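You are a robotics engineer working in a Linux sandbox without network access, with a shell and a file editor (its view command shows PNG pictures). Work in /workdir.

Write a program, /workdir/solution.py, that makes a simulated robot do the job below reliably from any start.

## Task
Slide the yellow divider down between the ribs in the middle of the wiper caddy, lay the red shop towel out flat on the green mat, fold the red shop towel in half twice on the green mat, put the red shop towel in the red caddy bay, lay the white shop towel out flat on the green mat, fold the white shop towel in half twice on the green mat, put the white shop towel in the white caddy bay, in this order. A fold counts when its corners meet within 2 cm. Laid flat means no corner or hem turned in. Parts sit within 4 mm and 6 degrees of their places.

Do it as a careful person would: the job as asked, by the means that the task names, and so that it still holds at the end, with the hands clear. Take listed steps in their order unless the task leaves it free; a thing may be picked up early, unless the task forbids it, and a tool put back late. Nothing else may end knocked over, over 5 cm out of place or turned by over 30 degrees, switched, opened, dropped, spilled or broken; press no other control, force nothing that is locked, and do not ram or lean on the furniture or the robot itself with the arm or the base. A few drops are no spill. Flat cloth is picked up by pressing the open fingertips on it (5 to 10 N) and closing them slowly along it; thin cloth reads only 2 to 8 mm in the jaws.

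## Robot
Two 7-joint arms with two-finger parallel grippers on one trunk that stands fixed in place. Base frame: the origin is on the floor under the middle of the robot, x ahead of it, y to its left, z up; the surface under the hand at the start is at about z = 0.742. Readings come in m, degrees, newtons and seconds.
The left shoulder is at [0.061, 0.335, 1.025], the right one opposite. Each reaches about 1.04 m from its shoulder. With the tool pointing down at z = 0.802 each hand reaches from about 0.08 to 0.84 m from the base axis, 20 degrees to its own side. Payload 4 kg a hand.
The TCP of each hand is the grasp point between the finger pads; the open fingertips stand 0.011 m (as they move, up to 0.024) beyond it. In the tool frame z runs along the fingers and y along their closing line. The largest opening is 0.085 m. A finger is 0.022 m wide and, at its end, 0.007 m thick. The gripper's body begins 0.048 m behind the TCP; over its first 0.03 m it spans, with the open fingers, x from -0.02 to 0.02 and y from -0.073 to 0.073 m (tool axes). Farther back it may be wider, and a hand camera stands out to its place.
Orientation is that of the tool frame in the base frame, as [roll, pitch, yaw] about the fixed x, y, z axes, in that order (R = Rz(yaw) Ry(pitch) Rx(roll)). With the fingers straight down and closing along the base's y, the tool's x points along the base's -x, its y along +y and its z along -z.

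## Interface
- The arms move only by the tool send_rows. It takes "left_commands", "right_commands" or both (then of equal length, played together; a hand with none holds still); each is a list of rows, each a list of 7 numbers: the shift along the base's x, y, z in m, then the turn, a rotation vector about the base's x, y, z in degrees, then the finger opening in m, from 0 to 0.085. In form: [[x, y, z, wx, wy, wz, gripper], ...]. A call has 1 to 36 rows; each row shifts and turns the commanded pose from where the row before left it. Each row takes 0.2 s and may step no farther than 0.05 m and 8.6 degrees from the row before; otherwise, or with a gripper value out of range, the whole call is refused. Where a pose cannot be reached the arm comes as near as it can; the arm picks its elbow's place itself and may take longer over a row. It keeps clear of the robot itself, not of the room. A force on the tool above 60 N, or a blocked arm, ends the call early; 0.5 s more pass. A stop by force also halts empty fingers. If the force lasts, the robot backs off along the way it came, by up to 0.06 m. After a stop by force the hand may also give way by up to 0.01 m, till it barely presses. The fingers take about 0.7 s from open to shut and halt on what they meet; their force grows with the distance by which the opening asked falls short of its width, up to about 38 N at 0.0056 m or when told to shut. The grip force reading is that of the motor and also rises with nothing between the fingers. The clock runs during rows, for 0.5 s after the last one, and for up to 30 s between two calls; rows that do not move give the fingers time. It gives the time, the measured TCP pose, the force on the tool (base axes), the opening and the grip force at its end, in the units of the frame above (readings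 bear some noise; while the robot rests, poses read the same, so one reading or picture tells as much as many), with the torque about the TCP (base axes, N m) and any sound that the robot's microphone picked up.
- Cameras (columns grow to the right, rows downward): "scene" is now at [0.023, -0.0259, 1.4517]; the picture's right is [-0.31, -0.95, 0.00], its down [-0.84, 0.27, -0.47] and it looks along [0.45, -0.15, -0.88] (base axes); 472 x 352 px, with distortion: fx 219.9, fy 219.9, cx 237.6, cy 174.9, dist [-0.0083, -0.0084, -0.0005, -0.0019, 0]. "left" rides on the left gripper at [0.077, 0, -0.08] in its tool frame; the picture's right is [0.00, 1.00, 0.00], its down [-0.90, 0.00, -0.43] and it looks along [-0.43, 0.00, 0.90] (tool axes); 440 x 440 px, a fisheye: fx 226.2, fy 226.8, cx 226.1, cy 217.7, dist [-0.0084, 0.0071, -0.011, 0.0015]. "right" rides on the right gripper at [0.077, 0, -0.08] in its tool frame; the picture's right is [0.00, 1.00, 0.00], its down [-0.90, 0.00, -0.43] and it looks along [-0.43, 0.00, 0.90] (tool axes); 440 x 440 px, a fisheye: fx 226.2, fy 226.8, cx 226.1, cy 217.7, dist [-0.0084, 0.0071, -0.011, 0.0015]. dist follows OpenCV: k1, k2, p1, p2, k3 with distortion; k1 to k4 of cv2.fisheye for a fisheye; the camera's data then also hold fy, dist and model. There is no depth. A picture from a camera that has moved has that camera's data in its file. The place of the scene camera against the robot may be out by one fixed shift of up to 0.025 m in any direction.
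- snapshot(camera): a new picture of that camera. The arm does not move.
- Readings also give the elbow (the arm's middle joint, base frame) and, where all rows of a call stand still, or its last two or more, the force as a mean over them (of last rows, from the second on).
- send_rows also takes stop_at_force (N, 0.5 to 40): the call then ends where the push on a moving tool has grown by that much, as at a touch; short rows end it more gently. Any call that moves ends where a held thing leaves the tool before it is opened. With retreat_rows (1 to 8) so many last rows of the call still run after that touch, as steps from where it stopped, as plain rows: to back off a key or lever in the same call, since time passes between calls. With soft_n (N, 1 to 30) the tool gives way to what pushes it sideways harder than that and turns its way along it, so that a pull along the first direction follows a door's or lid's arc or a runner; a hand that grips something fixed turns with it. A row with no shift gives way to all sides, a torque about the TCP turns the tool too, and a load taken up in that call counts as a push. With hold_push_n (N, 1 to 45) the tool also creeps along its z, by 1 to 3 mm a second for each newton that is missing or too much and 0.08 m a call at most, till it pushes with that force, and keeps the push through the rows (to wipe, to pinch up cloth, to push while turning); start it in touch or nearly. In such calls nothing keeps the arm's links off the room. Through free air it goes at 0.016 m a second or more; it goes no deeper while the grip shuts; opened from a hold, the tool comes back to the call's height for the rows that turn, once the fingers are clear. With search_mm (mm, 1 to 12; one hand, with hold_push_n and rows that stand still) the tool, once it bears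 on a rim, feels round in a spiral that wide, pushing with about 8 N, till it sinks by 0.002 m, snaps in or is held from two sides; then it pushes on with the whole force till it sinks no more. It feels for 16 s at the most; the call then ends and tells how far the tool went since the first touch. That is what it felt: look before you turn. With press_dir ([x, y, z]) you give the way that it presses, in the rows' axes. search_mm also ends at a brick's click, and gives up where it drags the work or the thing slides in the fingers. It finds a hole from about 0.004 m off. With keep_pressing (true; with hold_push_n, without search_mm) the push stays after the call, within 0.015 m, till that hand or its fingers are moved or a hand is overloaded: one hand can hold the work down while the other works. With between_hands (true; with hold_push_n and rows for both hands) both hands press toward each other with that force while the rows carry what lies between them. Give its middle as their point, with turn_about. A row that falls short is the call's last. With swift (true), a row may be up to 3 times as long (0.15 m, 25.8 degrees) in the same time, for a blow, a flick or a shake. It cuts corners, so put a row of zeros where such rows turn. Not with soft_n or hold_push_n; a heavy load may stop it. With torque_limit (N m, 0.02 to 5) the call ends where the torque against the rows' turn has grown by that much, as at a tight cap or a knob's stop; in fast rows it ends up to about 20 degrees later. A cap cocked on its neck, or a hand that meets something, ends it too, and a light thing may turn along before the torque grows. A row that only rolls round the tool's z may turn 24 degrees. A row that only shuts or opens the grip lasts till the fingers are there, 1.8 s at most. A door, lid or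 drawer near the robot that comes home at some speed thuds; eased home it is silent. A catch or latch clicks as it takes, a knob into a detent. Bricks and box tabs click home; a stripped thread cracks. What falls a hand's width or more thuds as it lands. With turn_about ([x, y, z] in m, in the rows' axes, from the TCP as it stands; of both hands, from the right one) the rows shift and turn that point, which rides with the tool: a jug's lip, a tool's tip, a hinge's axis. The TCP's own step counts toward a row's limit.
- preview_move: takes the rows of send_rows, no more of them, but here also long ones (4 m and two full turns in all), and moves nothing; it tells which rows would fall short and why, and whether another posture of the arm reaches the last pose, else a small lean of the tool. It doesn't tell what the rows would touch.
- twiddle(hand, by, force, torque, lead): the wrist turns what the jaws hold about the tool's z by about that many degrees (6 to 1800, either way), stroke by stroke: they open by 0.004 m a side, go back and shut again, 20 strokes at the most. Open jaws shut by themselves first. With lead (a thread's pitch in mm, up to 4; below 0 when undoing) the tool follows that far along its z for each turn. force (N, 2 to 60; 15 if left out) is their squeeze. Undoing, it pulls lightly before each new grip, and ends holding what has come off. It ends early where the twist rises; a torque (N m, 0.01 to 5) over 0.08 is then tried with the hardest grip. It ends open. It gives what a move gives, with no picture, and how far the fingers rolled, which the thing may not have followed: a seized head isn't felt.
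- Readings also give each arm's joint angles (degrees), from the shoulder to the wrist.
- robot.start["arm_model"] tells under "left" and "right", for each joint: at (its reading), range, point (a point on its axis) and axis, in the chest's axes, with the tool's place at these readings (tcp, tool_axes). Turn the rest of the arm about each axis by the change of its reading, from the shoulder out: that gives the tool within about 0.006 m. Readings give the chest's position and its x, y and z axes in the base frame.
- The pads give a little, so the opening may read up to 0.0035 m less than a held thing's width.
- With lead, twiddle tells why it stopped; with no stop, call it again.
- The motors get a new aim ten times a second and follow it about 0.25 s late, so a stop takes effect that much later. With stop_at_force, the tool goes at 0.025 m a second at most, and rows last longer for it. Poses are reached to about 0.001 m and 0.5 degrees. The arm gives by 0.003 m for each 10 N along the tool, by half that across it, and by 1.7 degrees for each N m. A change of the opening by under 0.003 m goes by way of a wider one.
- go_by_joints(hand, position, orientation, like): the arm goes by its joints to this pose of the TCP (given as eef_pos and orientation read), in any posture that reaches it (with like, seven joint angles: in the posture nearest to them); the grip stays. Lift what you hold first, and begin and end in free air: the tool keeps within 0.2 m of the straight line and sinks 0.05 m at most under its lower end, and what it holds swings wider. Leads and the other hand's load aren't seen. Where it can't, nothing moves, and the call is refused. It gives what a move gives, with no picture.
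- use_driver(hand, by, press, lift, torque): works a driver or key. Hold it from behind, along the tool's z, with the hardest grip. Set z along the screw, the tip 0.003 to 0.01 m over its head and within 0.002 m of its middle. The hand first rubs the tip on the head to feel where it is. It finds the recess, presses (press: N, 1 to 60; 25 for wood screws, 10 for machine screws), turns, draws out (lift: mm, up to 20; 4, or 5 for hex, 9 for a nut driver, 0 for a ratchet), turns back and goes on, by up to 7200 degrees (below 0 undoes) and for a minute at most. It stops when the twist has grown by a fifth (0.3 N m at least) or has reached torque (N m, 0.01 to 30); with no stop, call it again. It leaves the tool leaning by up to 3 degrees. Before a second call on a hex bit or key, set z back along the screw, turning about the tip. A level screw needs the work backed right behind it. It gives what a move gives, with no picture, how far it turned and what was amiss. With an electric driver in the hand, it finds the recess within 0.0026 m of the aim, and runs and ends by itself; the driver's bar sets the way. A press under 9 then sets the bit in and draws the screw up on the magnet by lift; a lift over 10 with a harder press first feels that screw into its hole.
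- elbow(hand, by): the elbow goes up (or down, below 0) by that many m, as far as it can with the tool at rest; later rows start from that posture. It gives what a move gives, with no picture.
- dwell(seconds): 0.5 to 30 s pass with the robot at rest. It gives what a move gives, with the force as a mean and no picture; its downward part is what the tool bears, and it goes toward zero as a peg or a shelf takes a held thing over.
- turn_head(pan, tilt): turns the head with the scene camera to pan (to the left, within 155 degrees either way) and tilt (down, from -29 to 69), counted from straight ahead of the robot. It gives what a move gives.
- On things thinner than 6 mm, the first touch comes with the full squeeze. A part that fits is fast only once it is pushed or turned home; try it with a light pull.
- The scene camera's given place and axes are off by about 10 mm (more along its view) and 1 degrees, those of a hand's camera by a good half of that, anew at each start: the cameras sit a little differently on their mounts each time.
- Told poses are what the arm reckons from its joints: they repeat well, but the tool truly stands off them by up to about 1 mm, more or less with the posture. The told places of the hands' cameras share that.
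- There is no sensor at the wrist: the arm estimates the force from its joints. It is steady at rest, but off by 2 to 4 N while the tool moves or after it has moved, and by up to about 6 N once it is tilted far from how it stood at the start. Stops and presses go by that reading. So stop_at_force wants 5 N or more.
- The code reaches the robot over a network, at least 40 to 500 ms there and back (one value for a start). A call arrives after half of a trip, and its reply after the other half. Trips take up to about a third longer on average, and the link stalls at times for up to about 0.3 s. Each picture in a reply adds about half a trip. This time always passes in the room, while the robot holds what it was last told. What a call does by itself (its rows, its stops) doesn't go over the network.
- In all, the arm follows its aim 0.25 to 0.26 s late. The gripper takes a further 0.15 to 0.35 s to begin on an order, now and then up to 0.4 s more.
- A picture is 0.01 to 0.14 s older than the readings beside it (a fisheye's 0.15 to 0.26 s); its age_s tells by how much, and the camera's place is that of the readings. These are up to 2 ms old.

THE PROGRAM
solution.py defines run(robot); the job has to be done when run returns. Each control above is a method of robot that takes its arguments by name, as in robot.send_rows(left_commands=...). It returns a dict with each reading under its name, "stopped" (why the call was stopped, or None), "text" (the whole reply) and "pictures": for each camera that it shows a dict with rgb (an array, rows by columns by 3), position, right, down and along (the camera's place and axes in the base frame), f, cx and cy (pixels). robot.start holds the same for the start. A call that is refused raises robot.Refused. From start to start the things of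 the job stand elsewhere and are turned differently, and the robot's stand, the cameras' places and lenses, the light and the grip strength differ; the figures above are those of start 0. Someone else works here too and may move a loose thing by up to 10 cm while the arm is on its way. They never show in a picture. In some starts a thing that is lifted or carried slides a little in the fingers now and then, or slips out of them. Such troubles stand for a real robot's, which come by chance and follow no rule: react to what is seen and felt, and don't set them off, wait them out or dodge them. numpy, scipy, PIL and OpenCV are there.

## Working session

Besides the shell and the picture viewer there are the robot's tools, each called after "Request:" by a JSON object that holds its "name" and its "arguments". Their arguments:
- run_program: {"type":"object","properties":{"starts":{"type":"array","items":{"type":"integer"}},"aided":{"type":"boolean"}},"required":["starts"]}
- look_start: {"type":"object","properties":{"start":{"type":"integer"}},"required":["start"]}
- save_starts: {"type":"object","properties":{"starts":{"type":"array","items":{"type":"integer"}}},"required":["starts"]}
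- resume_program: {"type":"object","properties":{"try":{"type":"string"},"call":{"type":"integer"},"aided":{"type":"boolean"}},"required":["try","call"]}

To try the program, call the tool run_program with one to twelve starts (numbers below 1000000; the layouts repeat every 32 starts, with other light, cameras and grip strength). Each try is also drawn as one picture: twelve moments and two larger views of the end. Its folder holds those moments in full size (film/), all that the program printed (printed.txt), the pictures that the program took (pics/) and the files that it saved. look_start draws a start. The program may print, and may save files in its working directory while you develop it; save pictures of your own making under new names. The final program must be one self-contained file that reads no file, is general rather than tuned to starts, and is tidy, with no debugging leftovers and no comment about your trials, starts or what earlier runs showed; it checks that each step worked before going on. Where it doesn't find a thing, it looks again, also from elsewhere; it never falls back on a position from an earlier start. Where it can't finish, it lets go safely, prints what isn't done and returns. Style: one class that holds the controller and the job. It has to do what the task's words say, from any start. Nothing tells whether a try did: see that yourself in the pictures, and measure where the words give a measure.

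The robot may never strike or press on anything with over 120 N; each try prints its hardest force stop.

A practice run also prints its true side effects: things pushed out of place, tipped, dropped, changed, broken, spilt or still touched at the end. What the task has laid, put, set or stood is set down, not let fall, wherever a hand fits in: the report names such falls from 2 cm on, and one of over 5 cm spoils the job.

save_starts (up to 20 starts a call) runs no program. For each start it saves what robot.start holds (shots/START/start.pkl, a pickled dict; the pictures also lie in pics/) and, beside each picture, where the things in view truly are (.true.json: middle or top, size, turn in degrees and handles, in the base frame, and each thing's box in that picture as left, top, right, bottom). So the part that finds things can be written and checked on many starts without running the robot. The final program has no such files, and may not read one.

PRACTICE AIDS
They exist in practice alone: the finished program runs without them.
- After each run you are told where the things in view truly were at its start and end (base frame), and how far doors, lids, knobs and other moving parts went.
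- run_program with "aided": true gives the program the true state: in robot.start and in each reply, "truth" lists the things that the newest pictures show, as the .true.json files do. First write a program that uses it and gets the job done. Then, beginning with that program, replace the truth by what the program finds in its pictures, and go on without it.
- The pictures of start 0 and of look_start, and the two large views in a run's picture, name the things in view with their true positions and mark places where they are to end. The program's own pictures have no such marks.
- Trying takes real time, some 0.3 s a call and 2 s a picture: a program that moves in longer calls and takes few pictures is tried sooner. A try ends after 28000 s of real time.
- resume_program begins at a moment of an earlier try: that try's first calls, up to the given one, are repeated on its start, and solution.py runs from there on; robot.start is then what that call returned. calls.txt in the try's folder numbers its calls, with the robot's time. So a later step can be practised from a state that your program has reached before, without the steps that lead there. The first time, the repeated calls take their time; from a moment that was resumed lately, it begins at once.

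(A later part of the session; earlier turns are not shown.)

```bash
cd /workdir; cat src/70_fold.py; cat dev/devbase.py dev/e14.py dev/which.py mk.sh sm.sh
```

```text
    # ------------------------------------------------------------------ folding

    def strip_place(self):
        """Where on the mat the halved towel is best in reach of both hands."""
        return self.on_mat(np.clip((0.533 - self.mat[0]) / 3, -0.015, 0.015), np.clip(-0.04 - self.mat[1], -0.1, 0.1))

    def lay_folded(self, places, yaws, leans, heading, drop, thickness, sweep=0.04):
        """Lays down the cloth that hangs `drop` from the hands, trailing it toward `heading` till
        they are at their places, and brushes the pinched fold out of the jaws."""
        def poses(ahead, height, gap=0.0):
            return {hand: self.reach(hand, [*(at + ahead * self.unit(heading)), TOUCH_Z + height], yaws[hand], gap,
                                     leans[hand] * self.unit(yaws[hand])) for hand, at in places.items()}

        high = max(drop + 0.027, *(self.tip_of(self.aim[hand])[2] - MAT_Z - 0.003 for hand in places))
        self.carry({**poses(-drop - 0.022, high), "step": 0.02}, {"rows": 3},
                   {**poses(-drop - 0.012, drop + 0.002), "step": 0.02},
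                   {**poses(-0.02, 0.03), "step": 0.02}, {**poses(0.0, thickness), "step": 0.01})
        gap = 0.016 + thickness
        self.let_go({**poses(0.0, thickness + 0.002, gap), "rows": 3, "ramp": True},
                    {**poses(sweep, thickness + 0.004, gap), "step": 0.01}, {**poses(sweep, 0.07, gap), "step": 0.02})

    def fold_along(self, colour, outline, ends, yaws, lean, gap, push, heading, thickness):
        """Lifts the towel by the line between two middles of its edges, one for each hand, so that
        its halves hang together, and lays it down. The yaws are those of a towel that lies square."""
        line = ends["left"] - ends["right"]
        square = self.nearest_turn(heading + 90, self.bearing(line), 180)
        askew = self.nearest_turn(self.bearing(line) - square, 0.0)
        grasps = {}
        for hand, end in ends.items():
            at = end + (self.depth_in(outline, end) - 0.011 - thickness) * SIDE[hand] * self.unit(square + askew)
            grasps[hand] = self.touching(hand, at, [yaws[hand] + askew], gap, lean)
        places = {hand: self.strip_place() + (0.075 - gap / 2 - 0.01) * self.unit(heading)
                  + SIDE[hand] * (self.spacing_of(grasps) / 2 + 0.001) * self.unit(square) for hand in HANDS}
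        self.pinch(colour, outline, grasps, push)
        self.carry({**self.raised(HANDS, 0.08), "step": 0.02})
        self.lay_folded(places, yaws, dict.fromkeys(HANDS, lean), heading, (TOWEL_SIDE - gap) / 2, thickness)

    def fold_once(self, colour, outline):
        far_left, near_left, near_right, far_right = self.corners_of(outline)
        self.fold_along(colour, outline, {"left": (near_left + near_right) / 2, "right": (far_left + far_right) / 2},
                        dict.fromkeys(HANDS, self.mat[2]), 0.0, PINCH_GAP, FOLD_PUSH, self.mat[2] - 90, 0.004)

    def fold_again(self, colour, outline):
        far_left, near_left, near_right, far_right = self.corners_of(outline)
        self.fold_along(colour, outline, {"left": (near_left + far_left) / 2, "right": (near_right + far_right) / 2},
                        {hand: self.mat[2] + (270 if OUTER else 90) * SIDE[hand] for hand in HANDS}, -6.0 if OUTER else 30.0,
                        STACK_GAP, STACK_PUSH, self.mat[2], 0.008)

    # ------------------------------------------------------------------ stowing

    def stow(self, colour, outline):
        """Takes the folded towel by its last fold and lays it into its bay."""
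        gap, beyond, push = STOW
        far_left, _, _, far_right = self.corners_of(outline)
        outward = self.bearing(far_left - far_right) - 90
        fold = (far_left + far_right) / 2
        at = fold + (self.depth_in(outline, fold) + beyond - gap / 2) * self.unit(outward)
        grasp = self.touching("right", at, [outward - 90], gap, tilt=3.0 * (beyond > 0) * self.unit(outward))
        self.pinch(colour, outline, {"right": grasp}, push, -(beyond > 0) * (gap / 2 - 0.003) * self.unit(outward))
        self.carry({"right": self.altered(self.aim["right"], by=np.r_[-0.03 * self.unit(outward), 0.06]), "step": 0.02},
                   {"right": self.altered(self.aim["right"], by=np.r_[-0.06 * self.unit(outward), 0.19]), "step": 0.025})
        heading = self.nearest_turn(self.caddy[2], -90.0, 90)
        bay = self.caddy[:2] + BAY_OFFSET * (1 if colour == "red" else -1) * self.unit(self.caddy[2])
        drop = TOWEL_SIDE / 2 - gap + beyond
        self.lay_folded({"right": bay + (drop - 0.065) * self.unit(heading)}, {"right": heading - 90}, {"right": 0.0},
                        heading, drop, 0.008, 0.035)


import time, traceback, pickle
np.set_printoptions(precision=4, suppress=True, linewidth=220)


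class Spy:
    """Counts and logs the robot's calls."""
    def __init__(s, robot, log):
        s._r = robot; s._log = log; s.n = 0; s.start = robot.start; s.Refused = robot.Refused; s.truth = {}; s.t = 0
        s.see(robot.start)
    def see(s, r):
        for t in r.get('truth', []) or []:
            s.truth[t['name']] = t
    def __getattr__(s, name):
        f = getattr(s._r, name)
        def call(**kw):
            r = f(**kw); s.n += 1; s.see(r); s.t = r.get('t', s.t)
            if name != 'snapshot' and 't' in r:
                import inspect
                who = [x.function for x in inspect.stack(0)[1:7] if x.function not in ('attempt', 'move', 'call')][:2]
                out = f"[{s.n}] t={r['t']} {'<'.join(who)}"
                for h in HANDS:
                    if h + '_commands' in kw or kw.get('hand') == h:
                        out += f" | {h[0]}{len(kw.get(h + '_commands', []))} {r[h+'_eef_pos']} F={r[h+'_wrist_force']} gap={r[h+'_finger_gap']*1000:.1f} g={r[h+'_grasp_force']} j7={r[h+'_joint angles'][6]:.0f}"
                extra = [l for l in r['text'].split('\n') if not l.startswith(('t:', 'left_', 'right_', 'chest', 'head', 'left joints allow', 'right joints allow', 'stops so far'))]
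                s._log(out, *(['!!'] + extra if extra else []))
            return r
        return call


class Dev(TowelJob):
    def __init__(s, robot):
        s.logf = open('log.txt', 'w')
        spy = Spy(robot, s.log)
        if 'left_eef_pos' not in robot.start:
            spy.start = spy.dwell(seconds=0.5)
        super().__init__(spy)
        s.shots = 0
    def log(s, *a):
        print(*a, file=s.logf, flush=True)
    def resume(s):
        for h in HANDS:
            g = 0.0 if s.now[h + '_grasp_force'] > 6 else min(OPEN, s.gap(h))
            s.aim[h] = s.measured(h, SIDE[h] * (145 - s.now[h + '_joint angles'][6]), g)
    def shoot(s, camera):
        v = super().shoot(camera)
        s.keep(v)
        return v
    def keep(s, v):
        import inspect
        who = inspect.stack(0)[2].function
        d = {k: x for k, x in v.items() if k not in ('image', 'free')}
        d.update(truth=dict(s.robot.truth), mount=dict(s.mount_error), mat=s.mat, caddy=s.caddy, gaps={h: s.gap(h) for h in HANDS}, aim={h: s.aim[h].copy() for h in HANDS}, now={k: x for k, x in s.now.items() if k not in ('pictures', 'truth', 'text')}, who=who)
        pickle.dump(d, open(f'v{s.robot.n:04d}_{v["camera"]}_{who}.pkl', 'wb'))
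        s.log(f'[{s.robot.n}] shoot', v['camera'], who)
    def locate_towel(s, colour, place=None):
        o = super().locate_towel(colour, place); s.tw(colour, 'seen'); return o
    def T(s, name):
        return s.robot.truth.get(name)
    def tw(s, name, tag=''):
        t = s.T(name + ' shop towel')
        if t:
            s.log('   TRUTH', tag, name, t['own_corners'], 'open', t['lies_open'], 'top', t['top_z'])
            return np.array(t['own_corners'])


def trace(*names):
    for name in names:
        def make(name):
            base = getattr(TowelJob, name)
            def wrapped(s, *a, **k):
                r = base(s, *a, **k)
                def short(x):
                    if isinstance(x, Rotation): return str(np.round(x.as_euler('xyz', degrees=True), 2))
                    if isinstance(x, (tuple, list)): return '(' + ', '.join(short(y) for y in x) + ')'
                    if isinstance(x, dict): return '{..}'
                    if isinstance(x, np.ndarray) and x.size > 24: return f'<{x.shape}>'
                    if isinstance(x, float): return f'{x:.4f}'
                    return str(x).replace('\n', '')
                s.log(f'   >> {name}{short(a)} = {short(r)}')
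                return r
            return wrapped
        setattr(Dev, name, make(name))


import random
G = globals()
def vary(j, **choices):
    picked = {k: random.choice(v) for k, v in choices.items()}
    G.update(picked); j.log('   VAR', picked)
def wrap(name, **choices):
    base = getattr(TowelJob, name)
    def f(s, *a, **k):
        if choices: vary(s, **choices)
        s.log('   DO', name, *[x for x in a if isinstance(x, int)])
        if s.robot.t > LIMIT: raise TimeoutError
        return base(s, *a, **k)
    setattr(Dev, name, f)
def spans(j, colour, o, tag):
    c = np.array(j.T(colour + ' shop towel')['own_corners'])
    d = sorted(1000 * np.linalg.norm(a - b) for a, b in itertools.combinations(c, 2))
    j.log('   FOLD', tag, np.round(d[:2] if tag == 1 else d), 'sides', (1000 * j.sides_of(j.corners_of(o))).round(), 'box', (1000 * j.box_of(o)[1]).round(), 'area %.3f' % (j.area_of(o) / TOWEL_SIDE ** 2))
    return d
LIMIT = 430
wrap('hang_and_lay', TAIL=[0.010, 0.018], LANDING=[(30.0, 0.004), (30.0, 0.0), (0.0, 0.01)])
wrap('fold_once', FOLD_PUSH=[12])
wrap('fold_again', STACK_PUSH=[28], STACK_GAP=[0.05, 0.062], OUTER=[True, False])
wrap('stow', STOW=[(0.045, 0.008, 12.0), (0.06, 0.008, 20.0), (0.06, -0.004, 30.0)])
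wrap('drag'); wrap('shake_out')
Dev.unevenness = lambda s, o: s.log('   unevenness =', TowelJob.unevenness(s, o)) or TowelJob.unevenness(s, o) / 1.2
def run(robot):
    j = Dev(robot)
    k = which(robot)
    colours = ['red', 'white'][::1 if k % 2 == 0 else -1]
    try:
        j.find_mat()
        for h in HANDS: j.unwind(h)
        for h in HANDS: j.calibrate(h)
        j.locate_caddy()
        for colour in colours:
            place, way = None, 1
            while True:
                o = j.spread(colour, place, way)
                place, way = j.towel_place(), -1
                try:
                    j.fold_once(colour, o)
                    o = j.locate_towel(colour, place)
                    if spans(j, colour, o, 1)[1] > 30: continue
                    j.fold_again(colour, o)
                    o = j.locate_towel(colour, place)
                    if spans(j, colour, o, 2)[-1] > 45: continue
                    j.stow(colour, o)
                    j.look('right', j.looking_at('right', j.caddy, 0.28)); j.tw(colour, 'stowed'); spans(j, colour, o, 3)
                    break
                except RuntimeError as e:
                    j.log('   TROUBLE', e); j.give_up_cloth()
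        j.log('DONE')
    except Exception:
        j.log(traceback.format_exc())
    j.fly(**{h: j.parking(h) for h in HANDS})
STARTS = {0: [0.4483, 0.1056, 1.0644], 1: [0.4152, 0.1977, 1.0816], 2: [0.4117, 0.2041, 1.0783], 3: [0.4648, 0.2818, 1.075], 4: [0.4865, 0.2421, 1.0557], 5: [0.5036, 0.203, 0.9941], 6: [0.4649, 0.2811, 1.0601], 7: [0.4351, 0.15, 1.0672], 8: [0.5326, 0.1048, 1.007], 9: [0.505, 0.2755, 1.0309], 10: [0.507, 0.1956, 1.0284], 11: [0.4424, 0.1254, 1.0382], 12: [0.4249, 0.1749, 1.0634], 13: [0.4826, 0.2495, 1.0455], 14: [0.5162, 0.3409, 0.9929], 15: [0.5327, 0.1052, 1.0098], 16: [0.4899, 0.2349, 1.0527], 17: [0.422, 0.1827, 1.0804], 18: [0.5272, 0.1305, 0.9813], 19: [0.4273, 0.169, 1.0799], 20: [0.4764, 0.2627, 1.0024], 21: [0.5089, 0.1896, 0.9987], 22: [0.4901, 0.2345, 1.0525], 23: [0.3744, 0.0352, 1.012], 24: [0.5093, 0.1885, 1.0417], 25: [0.5026, 0.2041, 1.0075], 26: [0.4301, 0.1629, 1.0677], 27: [0.4487, 0.1005, 1.0349], 28: [0.5146, 0.1744, 1.0076], 29: [0.4425, 0.1242, 1.0508], 30: [0.4855, 0.2443, 1.05], 31: [0.469, 0.2756, 1.0458]}
def which(robot):
    p = np.array(robot.start['left_eef_pos'])
    return min(STARTS, key=lambda k: np.linalg.norm(p - STARTS[k]))
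#!/bin/bash
# mk.sh experiment-files...
cd /workdir; cat src/[0-8]*.py dev/devbase.py dev/which.py "$@" > solution.py; python3 -m py_compile solution.py; date
#!/bin/bash
# sm.sh run [starts] : one line per start
r=$1; shift; ss="$@"; [ -z "$ss" ] && ss=$(ls -d runs/${r}_start* | sed 's/.*start//' | sort -n)
for s in $ss; do echo -n "== $s "; python3 - runs/${r}_start$s/log.txt <<'P'
import re,sys
out='';n=0
for l in open(sys.argv[1]):
    m=re.match(r'\[(\d+)\]',l)
    if m: n=m.group(1)
    if 'TRUTH seen' in l: out+=' |'+n+' '+re.search(r'open ([\d.]+)',l).group(1).lstrip('0')
    elif 'unevenness' in l:
        u=float(l.split('=')[-1])
        if u<4: out+=' u%.1f'%u
    elif l.startswith('   DO '): out+=' '+{'hang_and_lay':'H','drag':'D','shake_out':'K','fold_once':'F1','fold_again':'F2','stow':'S'}.get(l.split()[1],l.split()[1])+''.join(l.split()[2:]).replace('-1','-').replace('1','+')
    elif l.startswith('   FOLD '): out+=' '+re.sub(r'\s+',' ',l.split('FOLD')[1].split('sides')[0].replace('.','')).strip()[2:]
    elif 'TROUBLE' in l or re.match(r'\w+Error:|DONE',l): out+=' <'+l.strip()[:70]+'>'
    if '!!' in l and 'changed by as much' not in l: out+=' !'+n+('lost' if 'left the tool' in l else 'reach' if 'out of reach' in l else '')
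print(out)
P
done
```

```bash
cd /workdir; cat src/40_divider.py src/41_divider.py; cat dev/e7.py; ls runs | tail -30; ls runs/025_start0 | head -40; nproc; free -g
```

```text
    # ------------------------------------------------------------------ seeing caddy and divider

    def caddy_in(self, view):
        """The caddy's middle and the bearing of its red bay, from the bays' labels, or None."""
        cell = 0.004
        rgb, seen, places = self.top_view(view, self.mat, 0.72, CADDY_FLOOR_Z, cell)
        pale = self.mask_of(rgb, "white") & seen
        bare = (self.mask_of(rgb, "table") | self.mask_of(rgb, "green")) & seen
        for patch in self.patches(self.mask_of(rgb, "red") & seen, 0.3 * LABEL_SIZE.prod() / cell ** 2):
            rim = (cv2.dilate(patch.astype(np.uint8), np.ones((7, 7))) > 0) & ~patch & seen
            middle, _, turn = self.box_of(places[patch])
            scores = {}
            for way in turn + 90.0 * np.arange(4):
                other = np.r_[middle - 1.8 * BAY_OFFSET * self.unit(way), way]
                area = self.outside_box(places, other, (0.16, 0.08)) < 0
                scores[way] = np.mean((pale & (rgb[..., 1] > 140))[area]) - 5 * np.mean(bare[area])
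            way = max(scores, key=scores.get)
            if pale[rim].mean() > 0.5 and scores[way] > 0.15:
                along = places[patch] @ self.unit(way)
                back = middle @ self.unit(way) - along.min() + BAY_OFFSET - LABEL_SIZE[0] / 2
                return np.r_[middle - back * self.unit(way), way]
        return None

    def fit_caddy(self, view, caddy):
        """Refines the caddy's pose on the edges of its labels, seen from above."""
        def off_label(points, guess):
            return np.min([self.outside_box(points, guess[:3] + np.r_[bay * self.unit(guess[2]), 0.0],
                                            LABEL_SIZE + guess[3]) for bay in (-BAY_OFFSET, BAY_OFFSET)], axis=0)

        guess = np.r_[caddy, 0.0]
        pixels, _ = self.border(view, self.coloured(view, "red"), every=2)
        for span in (0.03, 0.004, 0.002):
            points = self.on_level(view, pixels, CADDY_FLOOR_Z)
            points = points[np.abs(off_label(points, guess)) < span]
            if len(points) < 40:
                raise RuntimeError("the caddy's labels were not seen well")
            guess = least_squares(lambda x: 1000 * np.r_[off_label(points, x), 3.0 * x[3]], guess,
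                                  loss="soft_l1", f_scale=0.3, x_scale="jac").x
            pixels = self.label_edges(view, guess[:3])
        return guess[:3]

    def label_edges(self, view, caddy):
        spots, ways = [], []
        for bay, side in itertools.product((-BAY_OFFSET, BAY_OFFSET), range(4)):
            outward, along = self.unit(caddy[2] + 90 * side), self.unit(caddy[2] + 90 * side + 90)
            if side % 2 or outward @ self.unit(caddy[2]) * bay < 0:
                middle = caddy[:2] + bay * self.unit(caddy[2]) + outward * LABEL_SIZE[side % 2] / 2
                for offset in np.linspace(-0.075, 0.075, 15 if side % 2 else 50):
                    spots.append([*(middle + offset * along), CADDY_FLOOR_Z])
                    ways.append([*(0.001 * outward), 0.0])
        pixels = self.project(view, spots)
        pixels, beyond = self.sharpen(view, pixels, self.project(view, np.add(spots, ways)) - pixels)
        return pixels[~self.mask_of(beyond, "yellow")]

    @staticmethod
    def off_divider(plate, position, directions):
        """The angles by which sight lines pass outside the divider. A plate is its middle and its
        rotation, whose axes run along its length, its thickness and its height."""
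        sights = plate[0] + plate[1].apply(DIVIDER_CORNERS) - position
        normals = np.cross(sights[:, None], sights[None])[~np.eye(8, dtype=bool)]
        normals /= np.linalg.norm(normals, axis=1, keepdims=True) + 1e-15
        return (directions @ normals[(normals @ sights.T < 1e-9).all(axis=1)].T).max(axis=-1)

    def fit_divider(self, view, plate, slack):
        """Fits the plate to the yellow outline; `slack` tells how freely it shifts and turns along
        its axes. Gives the plate and the share by which it covers the yellow of the picture."""
        def moved(x):
            return plate[0] + plate[1].apply(x[:3] * slack[:3]), \
                plate[1] * Rotation.from_rotvec(x[3:6] * slack[3:], degrees=True)

        rows, columns = np.indices(view["free"].shape)
        position, grid = self.rays(view, np.dstack([columns, rows]))
        region = self.off_divider(plate, position, grid) < 0.2
        yellow = self.coloured(view, "yellow") & region
        pixels, beyond = self.border(view, yellow)
        _, directions = self.rays(view, pixels[beyond.max(axis=1) > 75])
        if len(directions) < 40:
            return plate, 0.0
        x = least_squares(lambda x: np.r_[view["f"] * self.off_divider(moved(x), position, directions) - x[6], x],
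                          np.zeros(7), loss="soft_l1", f_scale=0.4).x
        lit = (view["image"] * (130.0 / view["table"])).max(axis=-1) > 75
        model = (view["f"] * self.off_divider(moved(x), position, grid) < 1.0) & view["free"] & (lit | yellow)
        return moved(x), (model & yellow).sum() / (model | yellow).sum()

    def divider_in(self, view):
        """The divider's plate, standing or lying, or None."""
        cell = 0.003
        rgb, seen, places = self.top_view(view, self.mat, 0.66, SEATED_Z, cell)
        best = (None, 0.7)
        for patch in self.patches(self.mask_of(rgb, "yellow") & seen, 20)[:2]:
            middle, size, turn = self.box_of(places[patch])
            turn += 90.0 * (size[1] > size[0])
            for lying, end in itertools.product((False, True), (0.0, -0.5, 0.5)):
                at = np.r_[middle + end * (DIVIDER_SIZE[0] - size.max()) * self.unit(turn), SEATED_Z]
                if lying:
                    at = np.r_[self.on_level(view, self.project(view, at), MAT_Z + 0.003), MAT_Z + 0.003]
                plate = at, Rotation.from_euler("xz", [90.0 * lying, turn], degrees=True)
                best = max(best, self.fit_divider(view, plate, LYING if lying else STANDING), key=lambda fit: fit[1])
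        return best[0]

    # ------------------------------------------------------------------ fitting the divider

    def locate_caddy(self):
        rough = self.search(self.caddy_in, "caddy", self.survey[::-1]) if self.caddy is None else self.caddy
        self.caddy = self.fit_caddy(*self.look_down_on(rough, 0.24, self.caddy_in, "caddy"))

    def locate_divider(self):
        rough = self.search(self.divider_in, "divider", self.survey[::-1])
        return self.look_down_on(rough[0], 0.25, self.divider_in, "divider")[1]

    def holding(self, middle, yaw, tilt, offset, gap=0.0):
        """The pose that holds a standing divider, leaning along it and off its middle by so much."""
        height = middle[2] + DIVIDER_SIZE[2] / 2 - 0.009 + 0.00022 * tilt
        return np.r_[middle[:2] + offset * self.unit(yaw), height, yaw, tilt * self.unit(yaw), gap]

    def choose_hold(self, plate):
        """The hand, yaw, tilt and offset that reach both the divider and its slot. Where it is out
        of reach head on, the jaws come at it a little askew and its loose rest turns along."""
        slot = np.r_[self.caddy[:2], SEATED_Z]
        choices = []
        for hand, way, tilt, offset, askew in itertools.product(
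                HANDS, (90, 230), (0, 15, 30, 40, 47, 54), (0.0, 0.02, 0.035, 0.05), range(-24, 25, 3)):
            yaw = self.nearest_turn(self.bearing(plate[1].as_matrix()[:, 0]), way * SIDE[hand], 180) + askew
            final = self.nearest_turn(self.caddy[2] + 90, yaw, 180)
            beyond = max(self.overreach(hand, self.holding(plate[0], yaw, tilt, offset)),
                         self.overreach(hand, self.holding(slot, final, tilt, offset)))
            cost = 4000 * max(beyond - 0.006, 0.0) + 300 * beyond + abs(askew) + 0.1 * tilt + 100 * offset
            cost += 2 * (hand == "left") + 3 * (abs(yaw) > 180) + 100 * (abs(final) > 285)
            choices.append((cost, hand, yaw, tilt, offset))
        return min(choices)[1:]

    def grip(self, hand, pose):
        """Shuts the jaws on the divider with their full force."""
        for _ in range(3):
            self.attempt({hand: self.altered(pose, gap=0.0), "rows": 3})
            if 0.003 < self.gap(hand) < 0.0075 and self.now[hand + "_grasp_force"] > 15:
                return
            self.attempt({hand: self.altered(pose, gap=0.016), "rows": 2})
        raise RuntimeError("the jaws did not close on the divider")

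    def pick_divider(self, plate):
        """Takes the standing divider and lifts it; gives the hand and the tilt and offset of its hold."""
        for _ in range(4):
            hand, yaw, tilt, offset = self.choose_hold(plate)
            pose = self.holding(plate[0], yaw, tilt, offset, gap=0.045)
            over = self.altered(pose, by=np.r_[-0.012 * self.unit(self.bearing(pose[:2])), 0.045])
            self.fly(settle=2, **{hand: over, OTHER[hand]: self.parking(OTHER[hand])})
            seen, share = self.fit_divider(self.shoot(hand), plate, STANDING)
            if share > 0.7 and np.linalg.norm(seen[0] - plate[0]) < 0.008:
                break
            plate = self.locate_divider()
        else:
            raise RuntimeError("the divider was not where it had been seen")
        pose = self.holding(seen[0], yaw, tilt, offset, gap=0.045)
        self.move({hand: self.altered(pose, by=[0.0, 0.0, 0.03]), "step": 0.015})
        self.move({hand: pose, "step": 0.005}, stop_at_force=15)
        self.move({hand: self.altered(pose, gap=0.014), "rows": 2, "ramp": True})
        self.grip(hand, pose)
        self.move({hand: self.altered(self.aim[hand], by=[0.0, 0.0, 0.056]), "step": 0.012})
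        return hand, tilt, offset

    def held_plate(self, hand, view, tilt, offset):
        """The divider as the camera of the holding hand sees it, and how far along it has slid."""
        pose = self.measured(hand)
        middle = pose[:3] - self.holding(np.zeros(3), pose[3], tilt, offset)[:3]
        turn = Rotation.from_euler("z", pose[3], degrees=True)
        fits = [self.fit_divider(view, (middle + turn.apply([slid, 0.0, 0.0]), turn), HELD)
                for slid in (0.0, 0.012, 0.03)]
        plate, share = max(fits, key=lambda fit: fit[1])
        if share < 0.5 or self.gap(hand) < 0.003:
            raise RuntimeError("the divider is not in the hand")
        return plate, (plate[0] - middle) @ turn.apply([1.0, 0.0, 0.0])

    def level_divider(self, hand, tilt, offset):
        """Stands the divider on the mat between the loosened jaws and takes a new, square hold."""
        middle = np.r_[self.on_mat(0.0, 0.05 * SIDE[hand]), MAT_Z + DIVIDER_SIZE[2] / 2]
        pose = self.holding(middle, self.aim[hand][3], tilt, offset)
        high = max(self.aim[hand][2], pose[2] + 0.075)
        self.move({hand: self.altered(self.aim[hand], z=high), "step": 0.02},
                  {hand: self.altered(pose, z=high), "step": 0.03})
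        self.attempt({hand: self.altered(pose, by=[0.0, 0.0, -0.012]), "step": 0.005}, stop_at_force=10)
        self.attempt({hand: self.altered(self.aim[hand], gap=0.012), "rows": 4})
        self.attempt({hand: self.altered(pose, gap=0.012), "step": 0.005})
        self.grip(hand, pose)
        self.move({hand: self.altered(self.aim[hand], by=[0.0, 0.0, 0.054]), "step": 0.02})

    def line_up(self, hand, tilt, offset, slid, nudge):
        """Hovers with the divider over its slot, corrected by sight. False if it slid in the jaws."""
        yaw = self.nearest_turn(self.caddy[2] + 90, self.aim[hand][3], 180)
        middle = np.r_[self.caddy[:2] - slid * self.unit(yaw), SEATED_Z + 0.048]
        pose = self.holding(middle, yaw, tilt, offset)
        self.move({hand: self.altered(pose, by=[0.0, 0.0, 0.008]), "step": 0.03})
        for _ in range(4):
            self.move({hand: pose, "step": 0.01}, {"rows": 2})
            view = self.shoot(hand)
            plate, now_slid = self.held_plate(hand, view, tilt, offset)
            if abs(now_slid - slid) > 0.0015:
                return False
            rough = self.caddy_in(view)
            if rough is not None and self.label_share(view, self.caddy) < 0.9:
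                self.caddy = rough
            self.caddy = self.fit_caddy(view, self.caddy)
            shift = self.caddy[:2] + nudge * self.unit(self.caddy[2]) - plate[0][:2]
            turn = self.nearest_turn(self.caddy[2] + 90 - self.bearing(plate[1].as_matrix()[:, 0]), 0.0, 180)
            middle[:2] += shift
            yaw += turn
            pose = self.holding(middle, yaw, tilt, offset)
            if np.linalg.norm(shift) < 0.0025 and abs(turn) < 1.0:
                self.move({hand: pose})
                return True
        raise RuntimeError("the divider could not be lined up with its slot")

    def label_share(self, view, caddy):
        """The share of the red label's place that looks red."""
        rgb, seen, places = self.top_view(view, caddy, 0.25, CADDY_FLOOR_Z, 0.004)
        label = np.r_[caddy[:2] + BAY_OFFSET * self.unit(caddy[2]), caddy[2]]
        area = (self.outside_box(places, label, LABEL_SIZE) < 0) & seen
        red = np.any(self.patches(self.mask_of(rgb, "red") & seen) or [~area], axis=0)
        return red[area].sum() / max(area.sum(), 1)

    def slide_in(self, hand, tilt, offset, slid):
        """Lowers the divider between the ribs; backs out again if it catches on them."""
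        hover = self.aim[hand].copy()
        if self.attempt({hand: self.altered(hover, by=[0.0, 0.0, -0.02]), "step": 0.002}, stop_at_force=8):
            if abs(self.held_plate(hand, self.shoot(hand), tilt, offset)[1] - slid) < 0.0015:
                self.attempt({hand: self.altered(hover, by=[0.0, 0.0, -0.052]), "step": 0.004}, stop_at_force=12)
                if self.aim[hand][2] < hover[2] - 0.045:
                    return True
        self.move({hand: self.altered(self.aim[hand], z=hover[2] + 0.008), "step": 0.008})
        return False

    def divider_is_seated(self):
        view = self.look("right", self.looking_at("right", self.caddy[:2] - [0.07, 0.0], 0.28))
        self.caddy = self.fit_caddy(view, self.caddy)
        home = np.r_[self.caddy[:2], SEATED_Z], Rotation.from_euler("z", self.caddy[2] + 90, degrees=True)
        plate, share = self.fit_divider(view, home, SEATED)
        shift = np.abs(home[1].inv().apply(plate[0] - home[0]))
        turn = np.degrees((home[1].inv() * plate[1]).magnitude())
        return share > 0.7 and shift.max() < 0.005 and turn < 3.0

    def insert_divider(self):
        self.locate_caddy()
        hand, tilt, offset = self.pick_divider(self.locate_divider())
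        slid = self.held_plate(hand, self.shoot(hand), tilt, offset)[1]
        square = abs(slid) < 0.003
        for nudge in (0.0, 0.0, 0.0007, -0.0007, 0.0014, -0.0014, 0.0):
            if not square:
                self.level_divider(hand, tilt, offset)
                slid = self.held_plate(hand, self.shoot(hand), tilt, offset)[1]
            square = self.line_up(hand, tilt, offset, slid, nudge)
            if square and self.slide_in(hand, tilt, offset, slid):
                break
        else:
            raise RuntimeError("the divider did not go between the ribs")
        self.attempt({hand: self.altered(self.aim[hand], gap=0.04), "rows": 3})
        if not self.divider_is_seated():
            raise RuntimeError("the divider does not sit in its place")


trace('choose_hold', 'held_plate', 'fit_caddy', 'line_up', 'slide_in', 'divider_is_seated', 'locate_divider', 'level_divider')
def run(robot):
    j = Dev(robot)
    try:
        j.find_mat()
        for h in ('left', 'right'):
            j.calibrate(h); j.log('cal', h, j.mount_error[h], j.mat)
        j.insert_divider()
        j.log('DONE')
    except Exception:
        j.log(traceback.format_exc())
018_start4
019_start4
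020_start4
021_start4
022_start4
023_start0
023_start1
023_start14
023_start15
023_start18
023_start2
023_start21
023_start23
023_start3
023_start6
023_start8
023_start9
024_start0
025_start0
025_start1
025_start14
025_start15
025_start18
025_start2
025_start21
025_start23
025_start3
025_start6
025_start8
025_start9
calls.txt
film
film.png
log.txt
pics
printed.txt
solution.py
v0004_left_look.pkl
v0006_left_look.pkl
v0008_left_look.pkl
v0010_left_look.pkl
v0012_right_look.pkl
v0014_right_look.pkl
v0016_right_look.pkl
v0018_right_look.pkl
v0020_right_look.pkl
v0022_left_look.pkl
v0024_left_still_there.pkl
v0031_right_look.pkl
v0033_left_still_there.pkl
v0043_right_look.pkl
v0045_left_still_there.pkl
v0055_right_look.pkl
v0057_left_still_there.pkl
v0067_right_look.pkl
v0069_left_still_there.pkl
v0079_right_look.pkl
v0081_left_still_there.pkl
v0092_right_look.pkl
v0094_left_still_there.pkl
v0104_right_look.pkl
v0106_right_look.pkl
v0112_left_still_there.pkl
v0121_right_look.pkl
v0123_right_look.pkl
v0125_right_look.pkl
v0127_right_look.pkl
v0129_right_look.pkl
v0131_right_look.pkl
v0133_left_still_there.pkl
2
               total        used        free      shared  buff/cache   available
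Mem:               3           0           3           0           0           3
Swap:              0           0           0
```

View /workdir/start0/pics/000_scene.png

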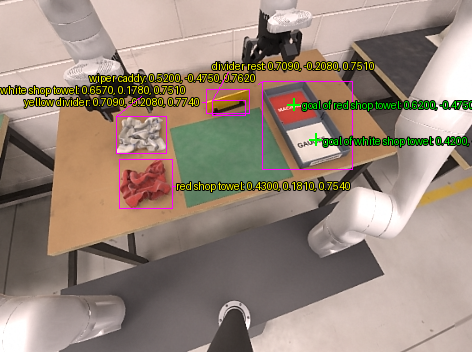

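```bash
cd /workdir; ./sm.sh 023; grep -n "TRUTH" runs/015_start4/log.txt | head -12; grep -n "^\[7[5-9]\]\|^\[8[0-2]\]" runs/015_start4/log.txt | cut -c1-220; ls dev; cat src_v1/70_fold.py
```

```text
== 0  |22 .28 D |31 .54 H+ |44 .79 H- |56 .97 u1.5 H+ |68 .94 u3.3 H- |80 .94 u1.8 H+ |92 .83 H- |104 1.0 u1.1 H+ |116 .92 u2.2 H- |130 .98 u1.5 H+ |142 .89 H- |156 .99 u1.1 F1
== 1  |22 .33 D |33 .75 H+ |46 .84 u3.0 H- |58 .97 u0.9 F1 |68 .5 [ 7 18] F2 |79 .29 [ 6 22 25 38 39 58] |81 .29 K |90 .37 H+ |102 .88 u2.4 H- |114 .97 u1.6 H+ |126 1.0 u0.9 F1 |136 .52 [16 16] F2 |147 .25 [17 19 41 49 49 52] |149 .25 K |160 .32 H-
== 2  |22 .27 D |31 .61 H+ |44 .83 H- |56 .91 u2.1 H+ |68 .9 u2.6 H- !78lost |81 .87 H+ |93 .95 u1.4 H- |105 .91 u2.1 H+ |117 .87 u3.6 H- |129 .92 u2.5 H+ |141 .93 u1.5 H- |153 .86 u3.2 H+ !163lost |166 .82 H-
== 3  |22 .33 D |31 .76 H+ |43 .95 u1.2 H- |55 .96 u1.5 H+ |67 .92 u1.7 H- |79 1.0 u1.4 H+ |91 .92 u1.8 H- |103 .95 u2.2 H+ |115 .92 u2.8 H- |122 .85 u2.8 H- |134 .88 u3.1 H+ |146 .95 u2.7 H-
== 6  |22 .28 D |31 .63 H+ |44 .75 H- |57 .98 u1.3 H+ |69 .89 u2.7 H- |82 .98 u2.0 H+ |95 .9 u2.5 H- |107 1.0 u1.6 H+ |120 .96 u1.2 H- |133 1.0 u1.0 F1 |144 .52 [19 28] F2
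== 8  |22 .28 D |31 .59 H+ |47 .4 K |56 .38 H+ |70 .46 H- |83 .5 H- !93lost |98 .4 H+ |113 .45 H- |128 .51 H+ |143 .44 K |152 .46 H+
== 9  |22 .33 D |32 .7 H+ |46 .91 u2.0 H- |58 .99 u0.7 F1 |69 .5 [ 9 10] F2 |81 .28 [ 8 10 17 18 25 28] S [ 31 37 122 146 158 183] |95 .27 D |106 .55 H+ |119 .88 H- |131 .99 u0.8 F1 |141 .52 [ 9 11] F2
== 14  |22 .27 D |31 .6 H+ |43 .81 H- |55 .9 H+ |68 .99 u0.8 F1 |78 .53 [4 9] F2 |89 .28 [ 8 9 13 14 14 16] S [ 5 10 15 43 44 48] |102 .34 D |111 .81 H+ |123 .97 u1.5 H- |135 .95 u1.8 H+ |148 1.0 u1.5 H- |160 .94 u2.6 H+
== 15  |22 .34 D |31 .81 u4.0 H+ |43 .92 u1.8 H- |55 .97 u1.6 H+ |67 .86 H- |79 .98 u1.3 H+ |91 .92 u1.7 H- |103 1.0 u0.6 F1 |113 .51 [13 15] F2 |126 .29 [23 25 31 41 48 66] |130 .29 K |139 .3 H+ |152 .53 H- |164 .8 u3.4 H+
== 18  |22 .27 D |32 .72 H+ |45 .94 u2.5 H- |57 .96 u2.0 H+ |69 .99 u0.9 F1 !73lost |81 .53 [3 7] F2 |93 .34 [ 41 132 145 169 171 180] |95 .34 H+ |102 .35 H- |114 .78 H+ |126 .82 u3.8 H- |138 .96 u1.8 H+ |150 .95 u1.2 H-
== 21  |22 .33 D |29 .34 D |40 .73 H+ |52 .94 u1.6 H- |64 .99 u0.9 F1 |74 .52 [ 5 11] F2 |85 .28 [15 20 28 33 37 38] |87 .28 K |96 .41 H+ |110 .49 H- |123 .67 H+ |135 .76 H- |147 .87 u2.5 H+
== 23  |22 .33 D |31 .7 H+ |43 .87 H- |56 .98 u1.2 H+ |68 .84 u3.4 H- |80 .95 u1.2 H+ |93 .85 H- |105 .87 u2.3 H+ |117 .91 u1.7 H- |130 .97 u1.3 H+ |142 .89 u3.2 H- |154 .95 u1.5 H+
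25:   TRUTH seen red [[0.451, 0.35, 0.746], [0.485, 0.269, 0.767], [0.636, 0.248, 0.741], [0.58, 0.389, 0.741]] open 0.27 top 0.783
36:   TRUTH seen red [[0.595, 0.107, 0.752], [0.556, -0.037, 0.746], [0.68, -0.172, 0.743], [0.755, 0.051, 0.748]] open 0.56 top 0.783
50:   TRUTH seen red [[0.412, 0.096, 0.743], [0.433, -0.193, 0.749], [0.723, -0.161, 0.752], [0.705, 0.095, 0.744]] open 0.92 top 0.757
64:   TRUTH seen red [[0.418, 0.117, 0.743], [0.425, -0.173, 0.743], [0.721, -0.167, 0.743], [0.695, 0.121, 0.744]] open 0.92 top 0.763
79:   TRUTH seen red [[0.41, 0.115, 0.743], [0.416, -0.179, 0.743], [0.713, -0.183, 0.743], [0.711, 0.114, 0.744]] open 1.0 top 0.749
81:   TRUTH flat red [[0.41, 0.115, 0.743], [0.416, -0.179, 0.743], [0.713, -0.183, 0.743], [0.711, 0.114, 0.744]] open 1.0 top 0.749
93:   TRUTH seen red [[0.488, 0.111, 0.744], [0.526, -0.186, 0.746], [0.518, -0.187, 0.743], [0.495, 0.112, 0.743]] open 0.52 top 0.759
94:   TRUTH fold1 red [[0.488, 0.111, 0.744], [0.526, -0.186, 0.746], [0.518, -0.187, 0.743], [0.495, 0.112, 0.743]] open 0.52 top 0.759
104:   TRUTH seen red [[0.481, 0.094, 0.743], [0.523, -0.176, 0.745], [0.519, -0.184, 0.743], [0.497, 0.11, 0.743]] open 0.5 top 0.76
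114:   TRUTH seen red [[0.484, 0.09, 0.743], [0.531, -0.182, 0.744], [0.527, -0.189, 0.743], [0.5, 0.106, 0.743]] open 0.49 top 0.763
88:[75] t=196.8 carry<fold_once | l14 [0.6172, 0.0993, 0.7703] F=[-1.5, -0.8, 0.8] gap=2.0 g=36.8 j7=57 | r14 [0.6181, -0.163, 0.7725] F=[-1.9, 0.4, -0.5] gap=2.0 g=36.5 j7=63
89:[76] shoot scene hook
90:[77] t=199.9 fold_once<run | l12 [0.6669, 0.0994, 0.8191] F=[-0.7, 1.1, -0.8] gap=20.0 g=0.0 j7=61 | r12 [0.6673, -0.1633, 0.8185] F=[-0.1, 0.3, 0.1] gap=20.4 g=0.0 j7=66
91:[78] t=203.9 fly<look | l17 [0.4497, 0.5507, 1.0122] F=[-1.6, 2.0, -0.7] gap=85.2 g=0.1 j7=113 | r17 [0.5673, -0.0982, 1.0424] F=[0.1, 0.4, -0.1] gap=84.8 g=0.1 j7=59
92:[79] shoot right look
96:[80] t=207.7 fly<test_pinch | r14 [0.5736, -0.0318, 0.799] F=[-0.7, 0.3, 0.6] gap=44.9 g=0.1 j7=129
97:[81] t=209.1 test_pinch<run | r4 [0.574, -0.0316, 0.7686] F=[-0.1, -0.3, 0.3] gap=44.9 g=0.0 j7=128
98:[82] t=215.2 squeeze<test_pinch | r20 [0.5754, -0.0306, 0.7677] F=[-1.0, 0.1, 7.4] gap=1.6 g=36.5 j7=128
cam.py
colors.py
devbase.py
e1.py
e10.py
e11.py
e12.py
e13.py
e14.py
e15.py
e2.py
e3.py
e4.py
e5.py
e6.py
e7.py
e8.py
e9.py
lib0.py
off.py
reach.py
state.py
which.py

    # ------------------------------------------------------------------ folding

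    def fold_once(self, colour, outline, way=1):
        """Lifts the flat towel by its middle line, so that the halves hang together, and lays it down."""
        corners = self.corners_of(outline)
        ends = (corners[0] + corners[1]) / 2, (corners[3] + corners[2]) / 2
        along = self.bearing(ends[0] - ends[1])
        grasps = {}
        for hand, end in zip(HANDS, ends):
            at = end + (self.depth_in(outline, end) - 0.014) * SIDE[hand] * self.unit(along)
            grasps[hand] = self.touching(hand, at, [along - 90 + 90 * SIDE[hand]])
        spacing = self.spacing_of(grasps)
        self.pinch(colour, outline, grasps)
        self.carry({**{hand: self.altered(self.aim[hand], by=[0.0, 0.0, 0.08]) for hand in HANDS}, "step": 0.02},
                   {**self.pair_at(-0.09 * way, 0.155, spacing), "step": 0.02}, {"rows": 3})
        self.carry({**self.pair_at(-0.08 * way, 0.13, spacing), "step": 0.02},
                   {**self.pair_at(0.04 * way, 0.03, spacing), "step": 0.02},
                   {**self.pair_at(0.06 * way, 0.004, spacing), "step": 0.01})
        self.move({**self.pair_at(0.06 * way, 0.006, spacing, 0.02), "rows": 3, "ramp": True},
                  {**self.pair_at(0.1 * way, 0.008, spacing, 0.02), "step": 0.01},
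                  {**self.pair_at(0.1 * way, 0.05, spacing, 0.02), "step": 0.02})

    def fold_over(self, colour, outline):
        """Takes the far corners of the flat towel and lays them on the near ones."""
        corners = self.corners_of(outline)
        grasps = self.hem_grasps(outline, corners[[0, 3]], 1)
        along = self.bearing(corners[1] - corners[2])
        far = self.bearing(corners[0] - corners[3])
        ends = {}
        for hand, first, second in zip(HANDS, corners[[0, 3]], corners[[1, 2]]):
            tip = grasps[hand][:2] + self.rotation(grasps[hand]).apply([0.0, 0.0, FINGERTIP])[:2] - first
            ends[hand] = (first + tip, second + tip @ self.unit(far) * self.unit(along)
                          - (tip @ self.unit(far - 90) - PINCH_GAP / 2) * self.unit(along - 90))

        def poses(share, height, gap=0.0, beyond=0.0):
            return {hand: self.reach(hand, [*(start + share * (end - start) - beyond * self.unit(along - 90)), TOUCH_Z + height],
                                     far + share * (along - far) - 90 + 90 * SIDE[hand], gap) for hand, (start, end) in ends.items()}

        self.pinch(colour, outline, grasps)
        self.carry(*({**poses(share, height), "step": 0.02} for share, height in
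                     ((0.07, 0.025), (0.25, 0.07), (0.5, 0.09), (0.75, 0.07), (0.93, 0.03), (1.0, 0.004))))
        self.move({**poses(1.0, 0.005, 0.024, 0.012), "rows": 3, "ramp": True},
                  {**poses(1.0, 0.005, 0.024, 0.06), "step": 0.01},
                  {**poses(1.0, 0.05, 0.024, 0.06), "step": 0.02})
```

```bash
cd /workdir; cat dev/e13.py | head -80; for r in 019 020 021 022; do echo == $r; head -5 runs/${r}_start4/log.txt | cut -c1-200; done; sed -n 1,60p runs/022_start4/solution.py >/dev/null; tail -50 runs/022_start4/solution.py
```

```text
def truth(j, colour):
    j.robot.snapshot(camera='scene')
    return np.array(j.T(colour + ' shop towel')['own_corners'])
def test_pinch(j, colour, hand, at, yaw, gap, push, lean, step):
    pose = j.touching(hand, at, [yaw], gap, lean)
    j.fly(**{hand: j.altered(pose, by=[0, 0, 0.03])})
    before = truth(j, colour)
    j.move({hand: j.altered(pose, by=[0, 0, 0.012]), 'step': 0.02}, {hand: pose, 'step': 0.006})
    narrow = j.altered(pose, by=[0, 0, -0.002], gap=0.004)
    j.attempt({hand: pose, 'rows': 5}, {hand: narrow, 'rows': max(int((gap - 0.004) / step), 1), 'ramp': True}, {hand: narrow, 'rows': 3},
              {hand: j.altered(narrow, gap=0.0), 'rows': 2}, hold_push_n=push)
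    j.aim[hand][6] = 0.0
    g = j.gap(hand)
    after = truth(j, colour)
    d = (1000 * (after - before)[:, 1]).round()
    j.log('   PINCH', gap, push, lean, step, 'gap %.1f' % (1000 * g), 'dy', d, 'z', (1000 * (before[:, 2] - MAT_Z)).round(1))
    j.attempt({hand: j.altered(j.aim[hand], gap=0.0), 'rows': 2}, {hand: j.altered(j.aim[hand], by=[0, 0, -0.001], gap=0.085), 'rows': 8, 'ramp': True}, hold_push_n=min(push, 10))
    j.attempt({hand: j.altered(pose, by=[0, 0, 0.03], gap=0.085), 'step': 0.015})
VAR = [(0.05, 28, 0, 0.0035), (0.05, 28, 0, 0.012), (0.05, 15, 0, 0.0035), (0.05, 15, 0, 0.012), (0.05, 8, 0, 0.0035),
       (0.05, 15, 24, 0.0035), (0.05, 30, 24, 0.0035), (0.07, 30, 0, 0.0035), (0.07, 8, 0, 0.0035), (0.07, 15, 24, 0.0035), (0.05, 40, 0, 0.0035)]
def run(robot):
    j, k = resumed(robot)
    colour = ('red', 'white')[k % 2]
    try:
        o = j.locate_towel(colour, j.towel_place())
        c = j.corners_of(o)
        for gap, push, lean, step in VAR:
            test_pinch(j, colour, 'right', (c[1] + c[2]) / 2 + [0.025, 0], 0, gap, push, lean, step)
        o = j.locate_towel(colour, j.towel_place())
    except Exception:
        j.log(traceback.format_exc())
== 019
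[1] t=205.2 fly<look | l3 [0.4497, 0.5497, 1.0116] F=[-1.2, 1.5, -0.2] gap=85.2 g=0.0 j7=113 | r3 [0.5675, -0.097, 1.0414] F=[-0.9, 0.8, 0.7] gap=84.8 g=0.1 j7=58
[2] shoot right look
   TRUTH seen red [[0.488, 0.111, 0.744], [0.526, -0.186, 0.746], [0.518, -0.187, 0.743], [0.495, 0.112, 0.743]] open 0.52 top 0.759
{'left': array([ 0.514 , -0.0356,  0.7704,  5.422 , -8.9597, -0.8504,  0.07  ]), 'right': array([   0.6296,   -0.0246,    0.7704, -174.578 ,    8.9597,    0.8504,    0.07  ])}
[3] t=210.6 fly<pinch | l18 [0.5132, -0.0237, 0.8751] F=[-1.3, 0.2, -1.5] gap=70.5 g=0.1 j7=107 | r18 [0.6283, -0.0247, 0.8723] F=[-0.8, 0.2, 0.7] gap=69.9 g=0.1 j7=-24 !! left hand out of reach, appr
== 020
[1] t=205.4 unwind<scan | l0 [0.4498, 0.5501, 1.012] F=[-1.5, 1.1, -0.1] gap=85.2 g=0.1 j7=120
[2] t=209.4 unwind<scan | r0 [0.4494, -0.5501, 1.0124] F=[-0.5, -0.8, 0.3] gap=84.8 g=0.0 j7=120
every row is in reach
SCAN (0.57, -0.03) 90 0:ok 9:ok 15:ok 21:ok 30:ok
SCAN (0.57, -0.03) 60 0:ok 9:ok 15:ok 21:ok 30:ok
== 021
[1] t=205.1 fly<look | l3 [0.4504, 0.5498, 1.012] F=[-1.0, 1.4, 0.2] gap=85.2 g=0.0 j7=113 | r3 [0.5675, -0.0971, 1.0418] F=[-0.7, 0.8, 0.6] gap=84.8 g=0.1 j7=58
[2] shoot right look
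   TRUTH seen red [[0.488, 0.111, 0.744], [0.526, -0.186, 0.746], [0.518, -0.187, 0.743], [0.495, 0.112, 0.743]] open 0.52 top 0.759
[3] t=208.8 fly<test_pinch | r14 [0.5277, -0.0365, 0.798] F=[-0.2, 0.0, -0.2] gap=50.1 g=0.0 j7=123
[5] t=210.4 test_pinch<run | r4 [0.5273, -0.0365, 0.7681] F=[-0.5, 0.1, 1.3] gap=50.1 g=0.0 j7=122
== 022
[1] t=205.1 fly<look | l3 [0.4504, 0.5498, 1.012] F=[-1.0, 1.4, 0.2] gap=85.2 g=0.0 j7=113 | r3 [0.5675, -0.0971, 1.0418] F=[-0.7, 0.8, 0.6] gap=84.8 g=0.1 j7=58
[2] shoot right look
   TRUTH seen red [[0.488, 0.111, 0.744], [0.526, -0.186, 0.746], [0.518, -0.187, 0.743], [0.495, 0.112, 0.743]] open 0.52 top 0.759
[3] t=208.9 fly<test_pinch | r14 [0.5282, -0.0366, 0.7983] F=[-0.2, -0.2, -0.7] gap=50.1 g=0.0 j7=123
[5] t=210.4 test_pinch<run | r4 [0.5278, -0.0366, 0.7681] F=[-0.7, 0.2, 1.4] gap=50.1 g=0.0 j7=122
        setattr(Dev, name, make(name))
STARTS = {0: [0.4483, 0.1056, 1.0644], 1: [0.4152, 0.1977, 1.0816], 2: [0.4117, 0.2041, 1.0783], 3: [0.4648, 0.2818, 1.075], 4: [0.4865, 0.2421, 1.0557], 5: [0.5036, 0.203, 0.9941], 6: [0.4649, 0.2811, 1.0601], 7: [0.4351, 0.15, 1.0672], 8: [0.5326, 0.1048, 1.007], 9: [0.505, 0.2755, 1.0309], 10: [0.507, 0.1956, 1.0284], 11: [0.4424, 0.1254, 1.0382], 12: [0.4249, 0.1749, 1.0634], 13: [0.4826, 0.2495, 1.0455], 14: [0.5162, 0.3409, 0.9929], 15: [0.5327, 0.1052, 1.0098], 16: [0.4899, 0.2349, 1.0527], 17: [0.422, 0.1827, 1.0804], 18: [0.5272, 0.1305, 0.9813], 19: [0.4273, 0.169, 1.0799], 20: [0.4764, 0.2627, 1.0024], 21: [0.5089, 0.1896, 0.9987], 22: [0.4901, 0.2345, 1.0525], 23: [0.3744, 0.0352, 1.012], 24: [0.5093, 0.1885, 1.0417], 25: [0.5026, 0.2041, 1.0075], 26: [0.4301, 0.1629, 1.0677], 27: [0.4487, 0.1005, 1.0349], 28: [0.5146, 0.1744, 1.0076], 29: [0.4425, 0.1242, 1.0508], 30: [0.4855, 0.2443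, 1.05], 31: [0.469, 0.2756, 1.0458]}
def which(robot):
    p = np.array(robot.start['left_eef_pos'])
    return min(STARTS, key=lambda k: np.linalg.norm(p - STARTS[k]))


STATES = []
STATES.append((23, [0.4989, -0.2282, 1.041, 0.4521, 0.5494, 1.0107], [0.48284, -0.19073, -0.06237], [0.51993, -0.52552, 0.003], [-0.00922, -0.00692, -0.00866, 0.00464, -0.00641, -0.01072], [0.00128, 0.00397, 0.00229, 0.00677, 0.00336, -0.00251]))
STATES.append((4, [0.5673, -0.0982, 1.0424, 0.4497, 0.5507, 1.0122], [0.58247, -0.03951, 0.07117], [0.62041, -0.3742, 0.11021], [0.00483, 0.00146, -0.0045, 0.00326, 0.00209, -0.0146], [0.00048, -0.00453, -0.00298, 0.01244, 0.00214, -0.00648]))
STATES.append((9, [0.5308, -0.0985, 1.0423, 0.4502, 0.5492, 1.013], [0.53094, -0.04042, 0.0923], [0.56899, -0.37505, 0.09177], [0.00036, -0.00421, 0.00713, 0.00123, -0.00564, 0.00085], [0.00582, 0.00129, 0.00052, -0.0057, 0.00631, 0.008]))
def resumed(robot):
    j = Dev(robot); j.resume()
    here = np.array(list(j.now['right_eef_pos']) + list(j.now['left_eef_pos']))
    k, _, mat, caddy, l, r = min(STATES, key=lambda s: np.linalg.norm(here - s[1]))
    j.mat, j.caddy, j.mount_error = np.array(mat), np.array(caddy), {'left': np.array(l), 'right': np.array(r)}
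    return j, k


def truth(j, colour):
    j.robot.snapshot(camera='scene')
    return np.array(j.T(colour + ' shop towel')['own_corners'])
def test_pinch(j, colour, hand, at, yaw, gap, push, lean, step):
    pose = j.touching(hand, at, [yaw], gap, lean)
    j.fly(**{hand: j.altered(pose, by=[0, 0, 0.03])})
    before = truth(j, colour)
    j.move({hand: j.altered(pose, by=[0, 0, 0.012]), 'step': 0.02}, {hand: pose, 'step': 0.006})
    narrow = j.altered(pose, by=[0, 0, -0.002], gap=0.004)
    j.attempt({hand: pose, 'rows': 5}, {hand: narrow, 'rows': max(int((gap - 0.004) / step), 1), 'ramp': True}, {hand: narrow, 'rows': 3},
              {hand: j.altered(narrow, gap=0.0), 'rows': 2}, hold_push_n=push)
    j.aim[hand][6] = 0.0
    g = j.gap(hand)
    after = truth(j, colour)
    d = (1000 * (after - before)[:, 1]).round()
    j.log('   PINCH', gap, push, lean, step, 'gap %.1f' % (1000 * g), 'dy', d, 'z', (1000 * (before[:, 2] - MAT_Z)).round(1))
    j.attempt({hand: j.altered(j.aim[hand], gap=0.0), 'rows': 2}, {hand: j.altered(j.aim[hand], by=[0, 0, -0.001], gap=0.085), 'rows': 8, 'ramp': True}, hold_push_n=min(push, 10))
    j.attempt({hand: j.altered(pose, by=[0, 0, 0.03], gap=0.085), 'step': 0.015})
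VAR = [(0.05, 28, 0, 0.0035), (0.05, 28, 0, 0.012), (0.05, 15, 0, 0.0035), (0.05, 15, 0, 0.012), (0.05, 8, 0, 0.0035),
       (0.05, 15, 24, 0.0035), (0.05, 30, 24, 0.0035), (0.07, 30, 0, 0.0035), (0.07, 8, 0, 0.0035), (0.07, 15, 24, 0.0035), (0.05, 40, 0, 0.0035)]
def run(robot):
    j, k = resumed(robot)
    colour = ('red', 'white')[k % 2]
    try:
        o = j.locate_towel(colour, j.towel_place())
        c = j.corners_of(o)
        for gap, push, lean, step in VAR:
            test_pinch(j, colour, 'right', (c[1] + c[2]) / 2 + [0.025, 0], 0, gap, push, lean, step)
        o = j.locate_towel(colour, j.towel_place())
    except Exception:
        j.log(traceback.format_exc())
```

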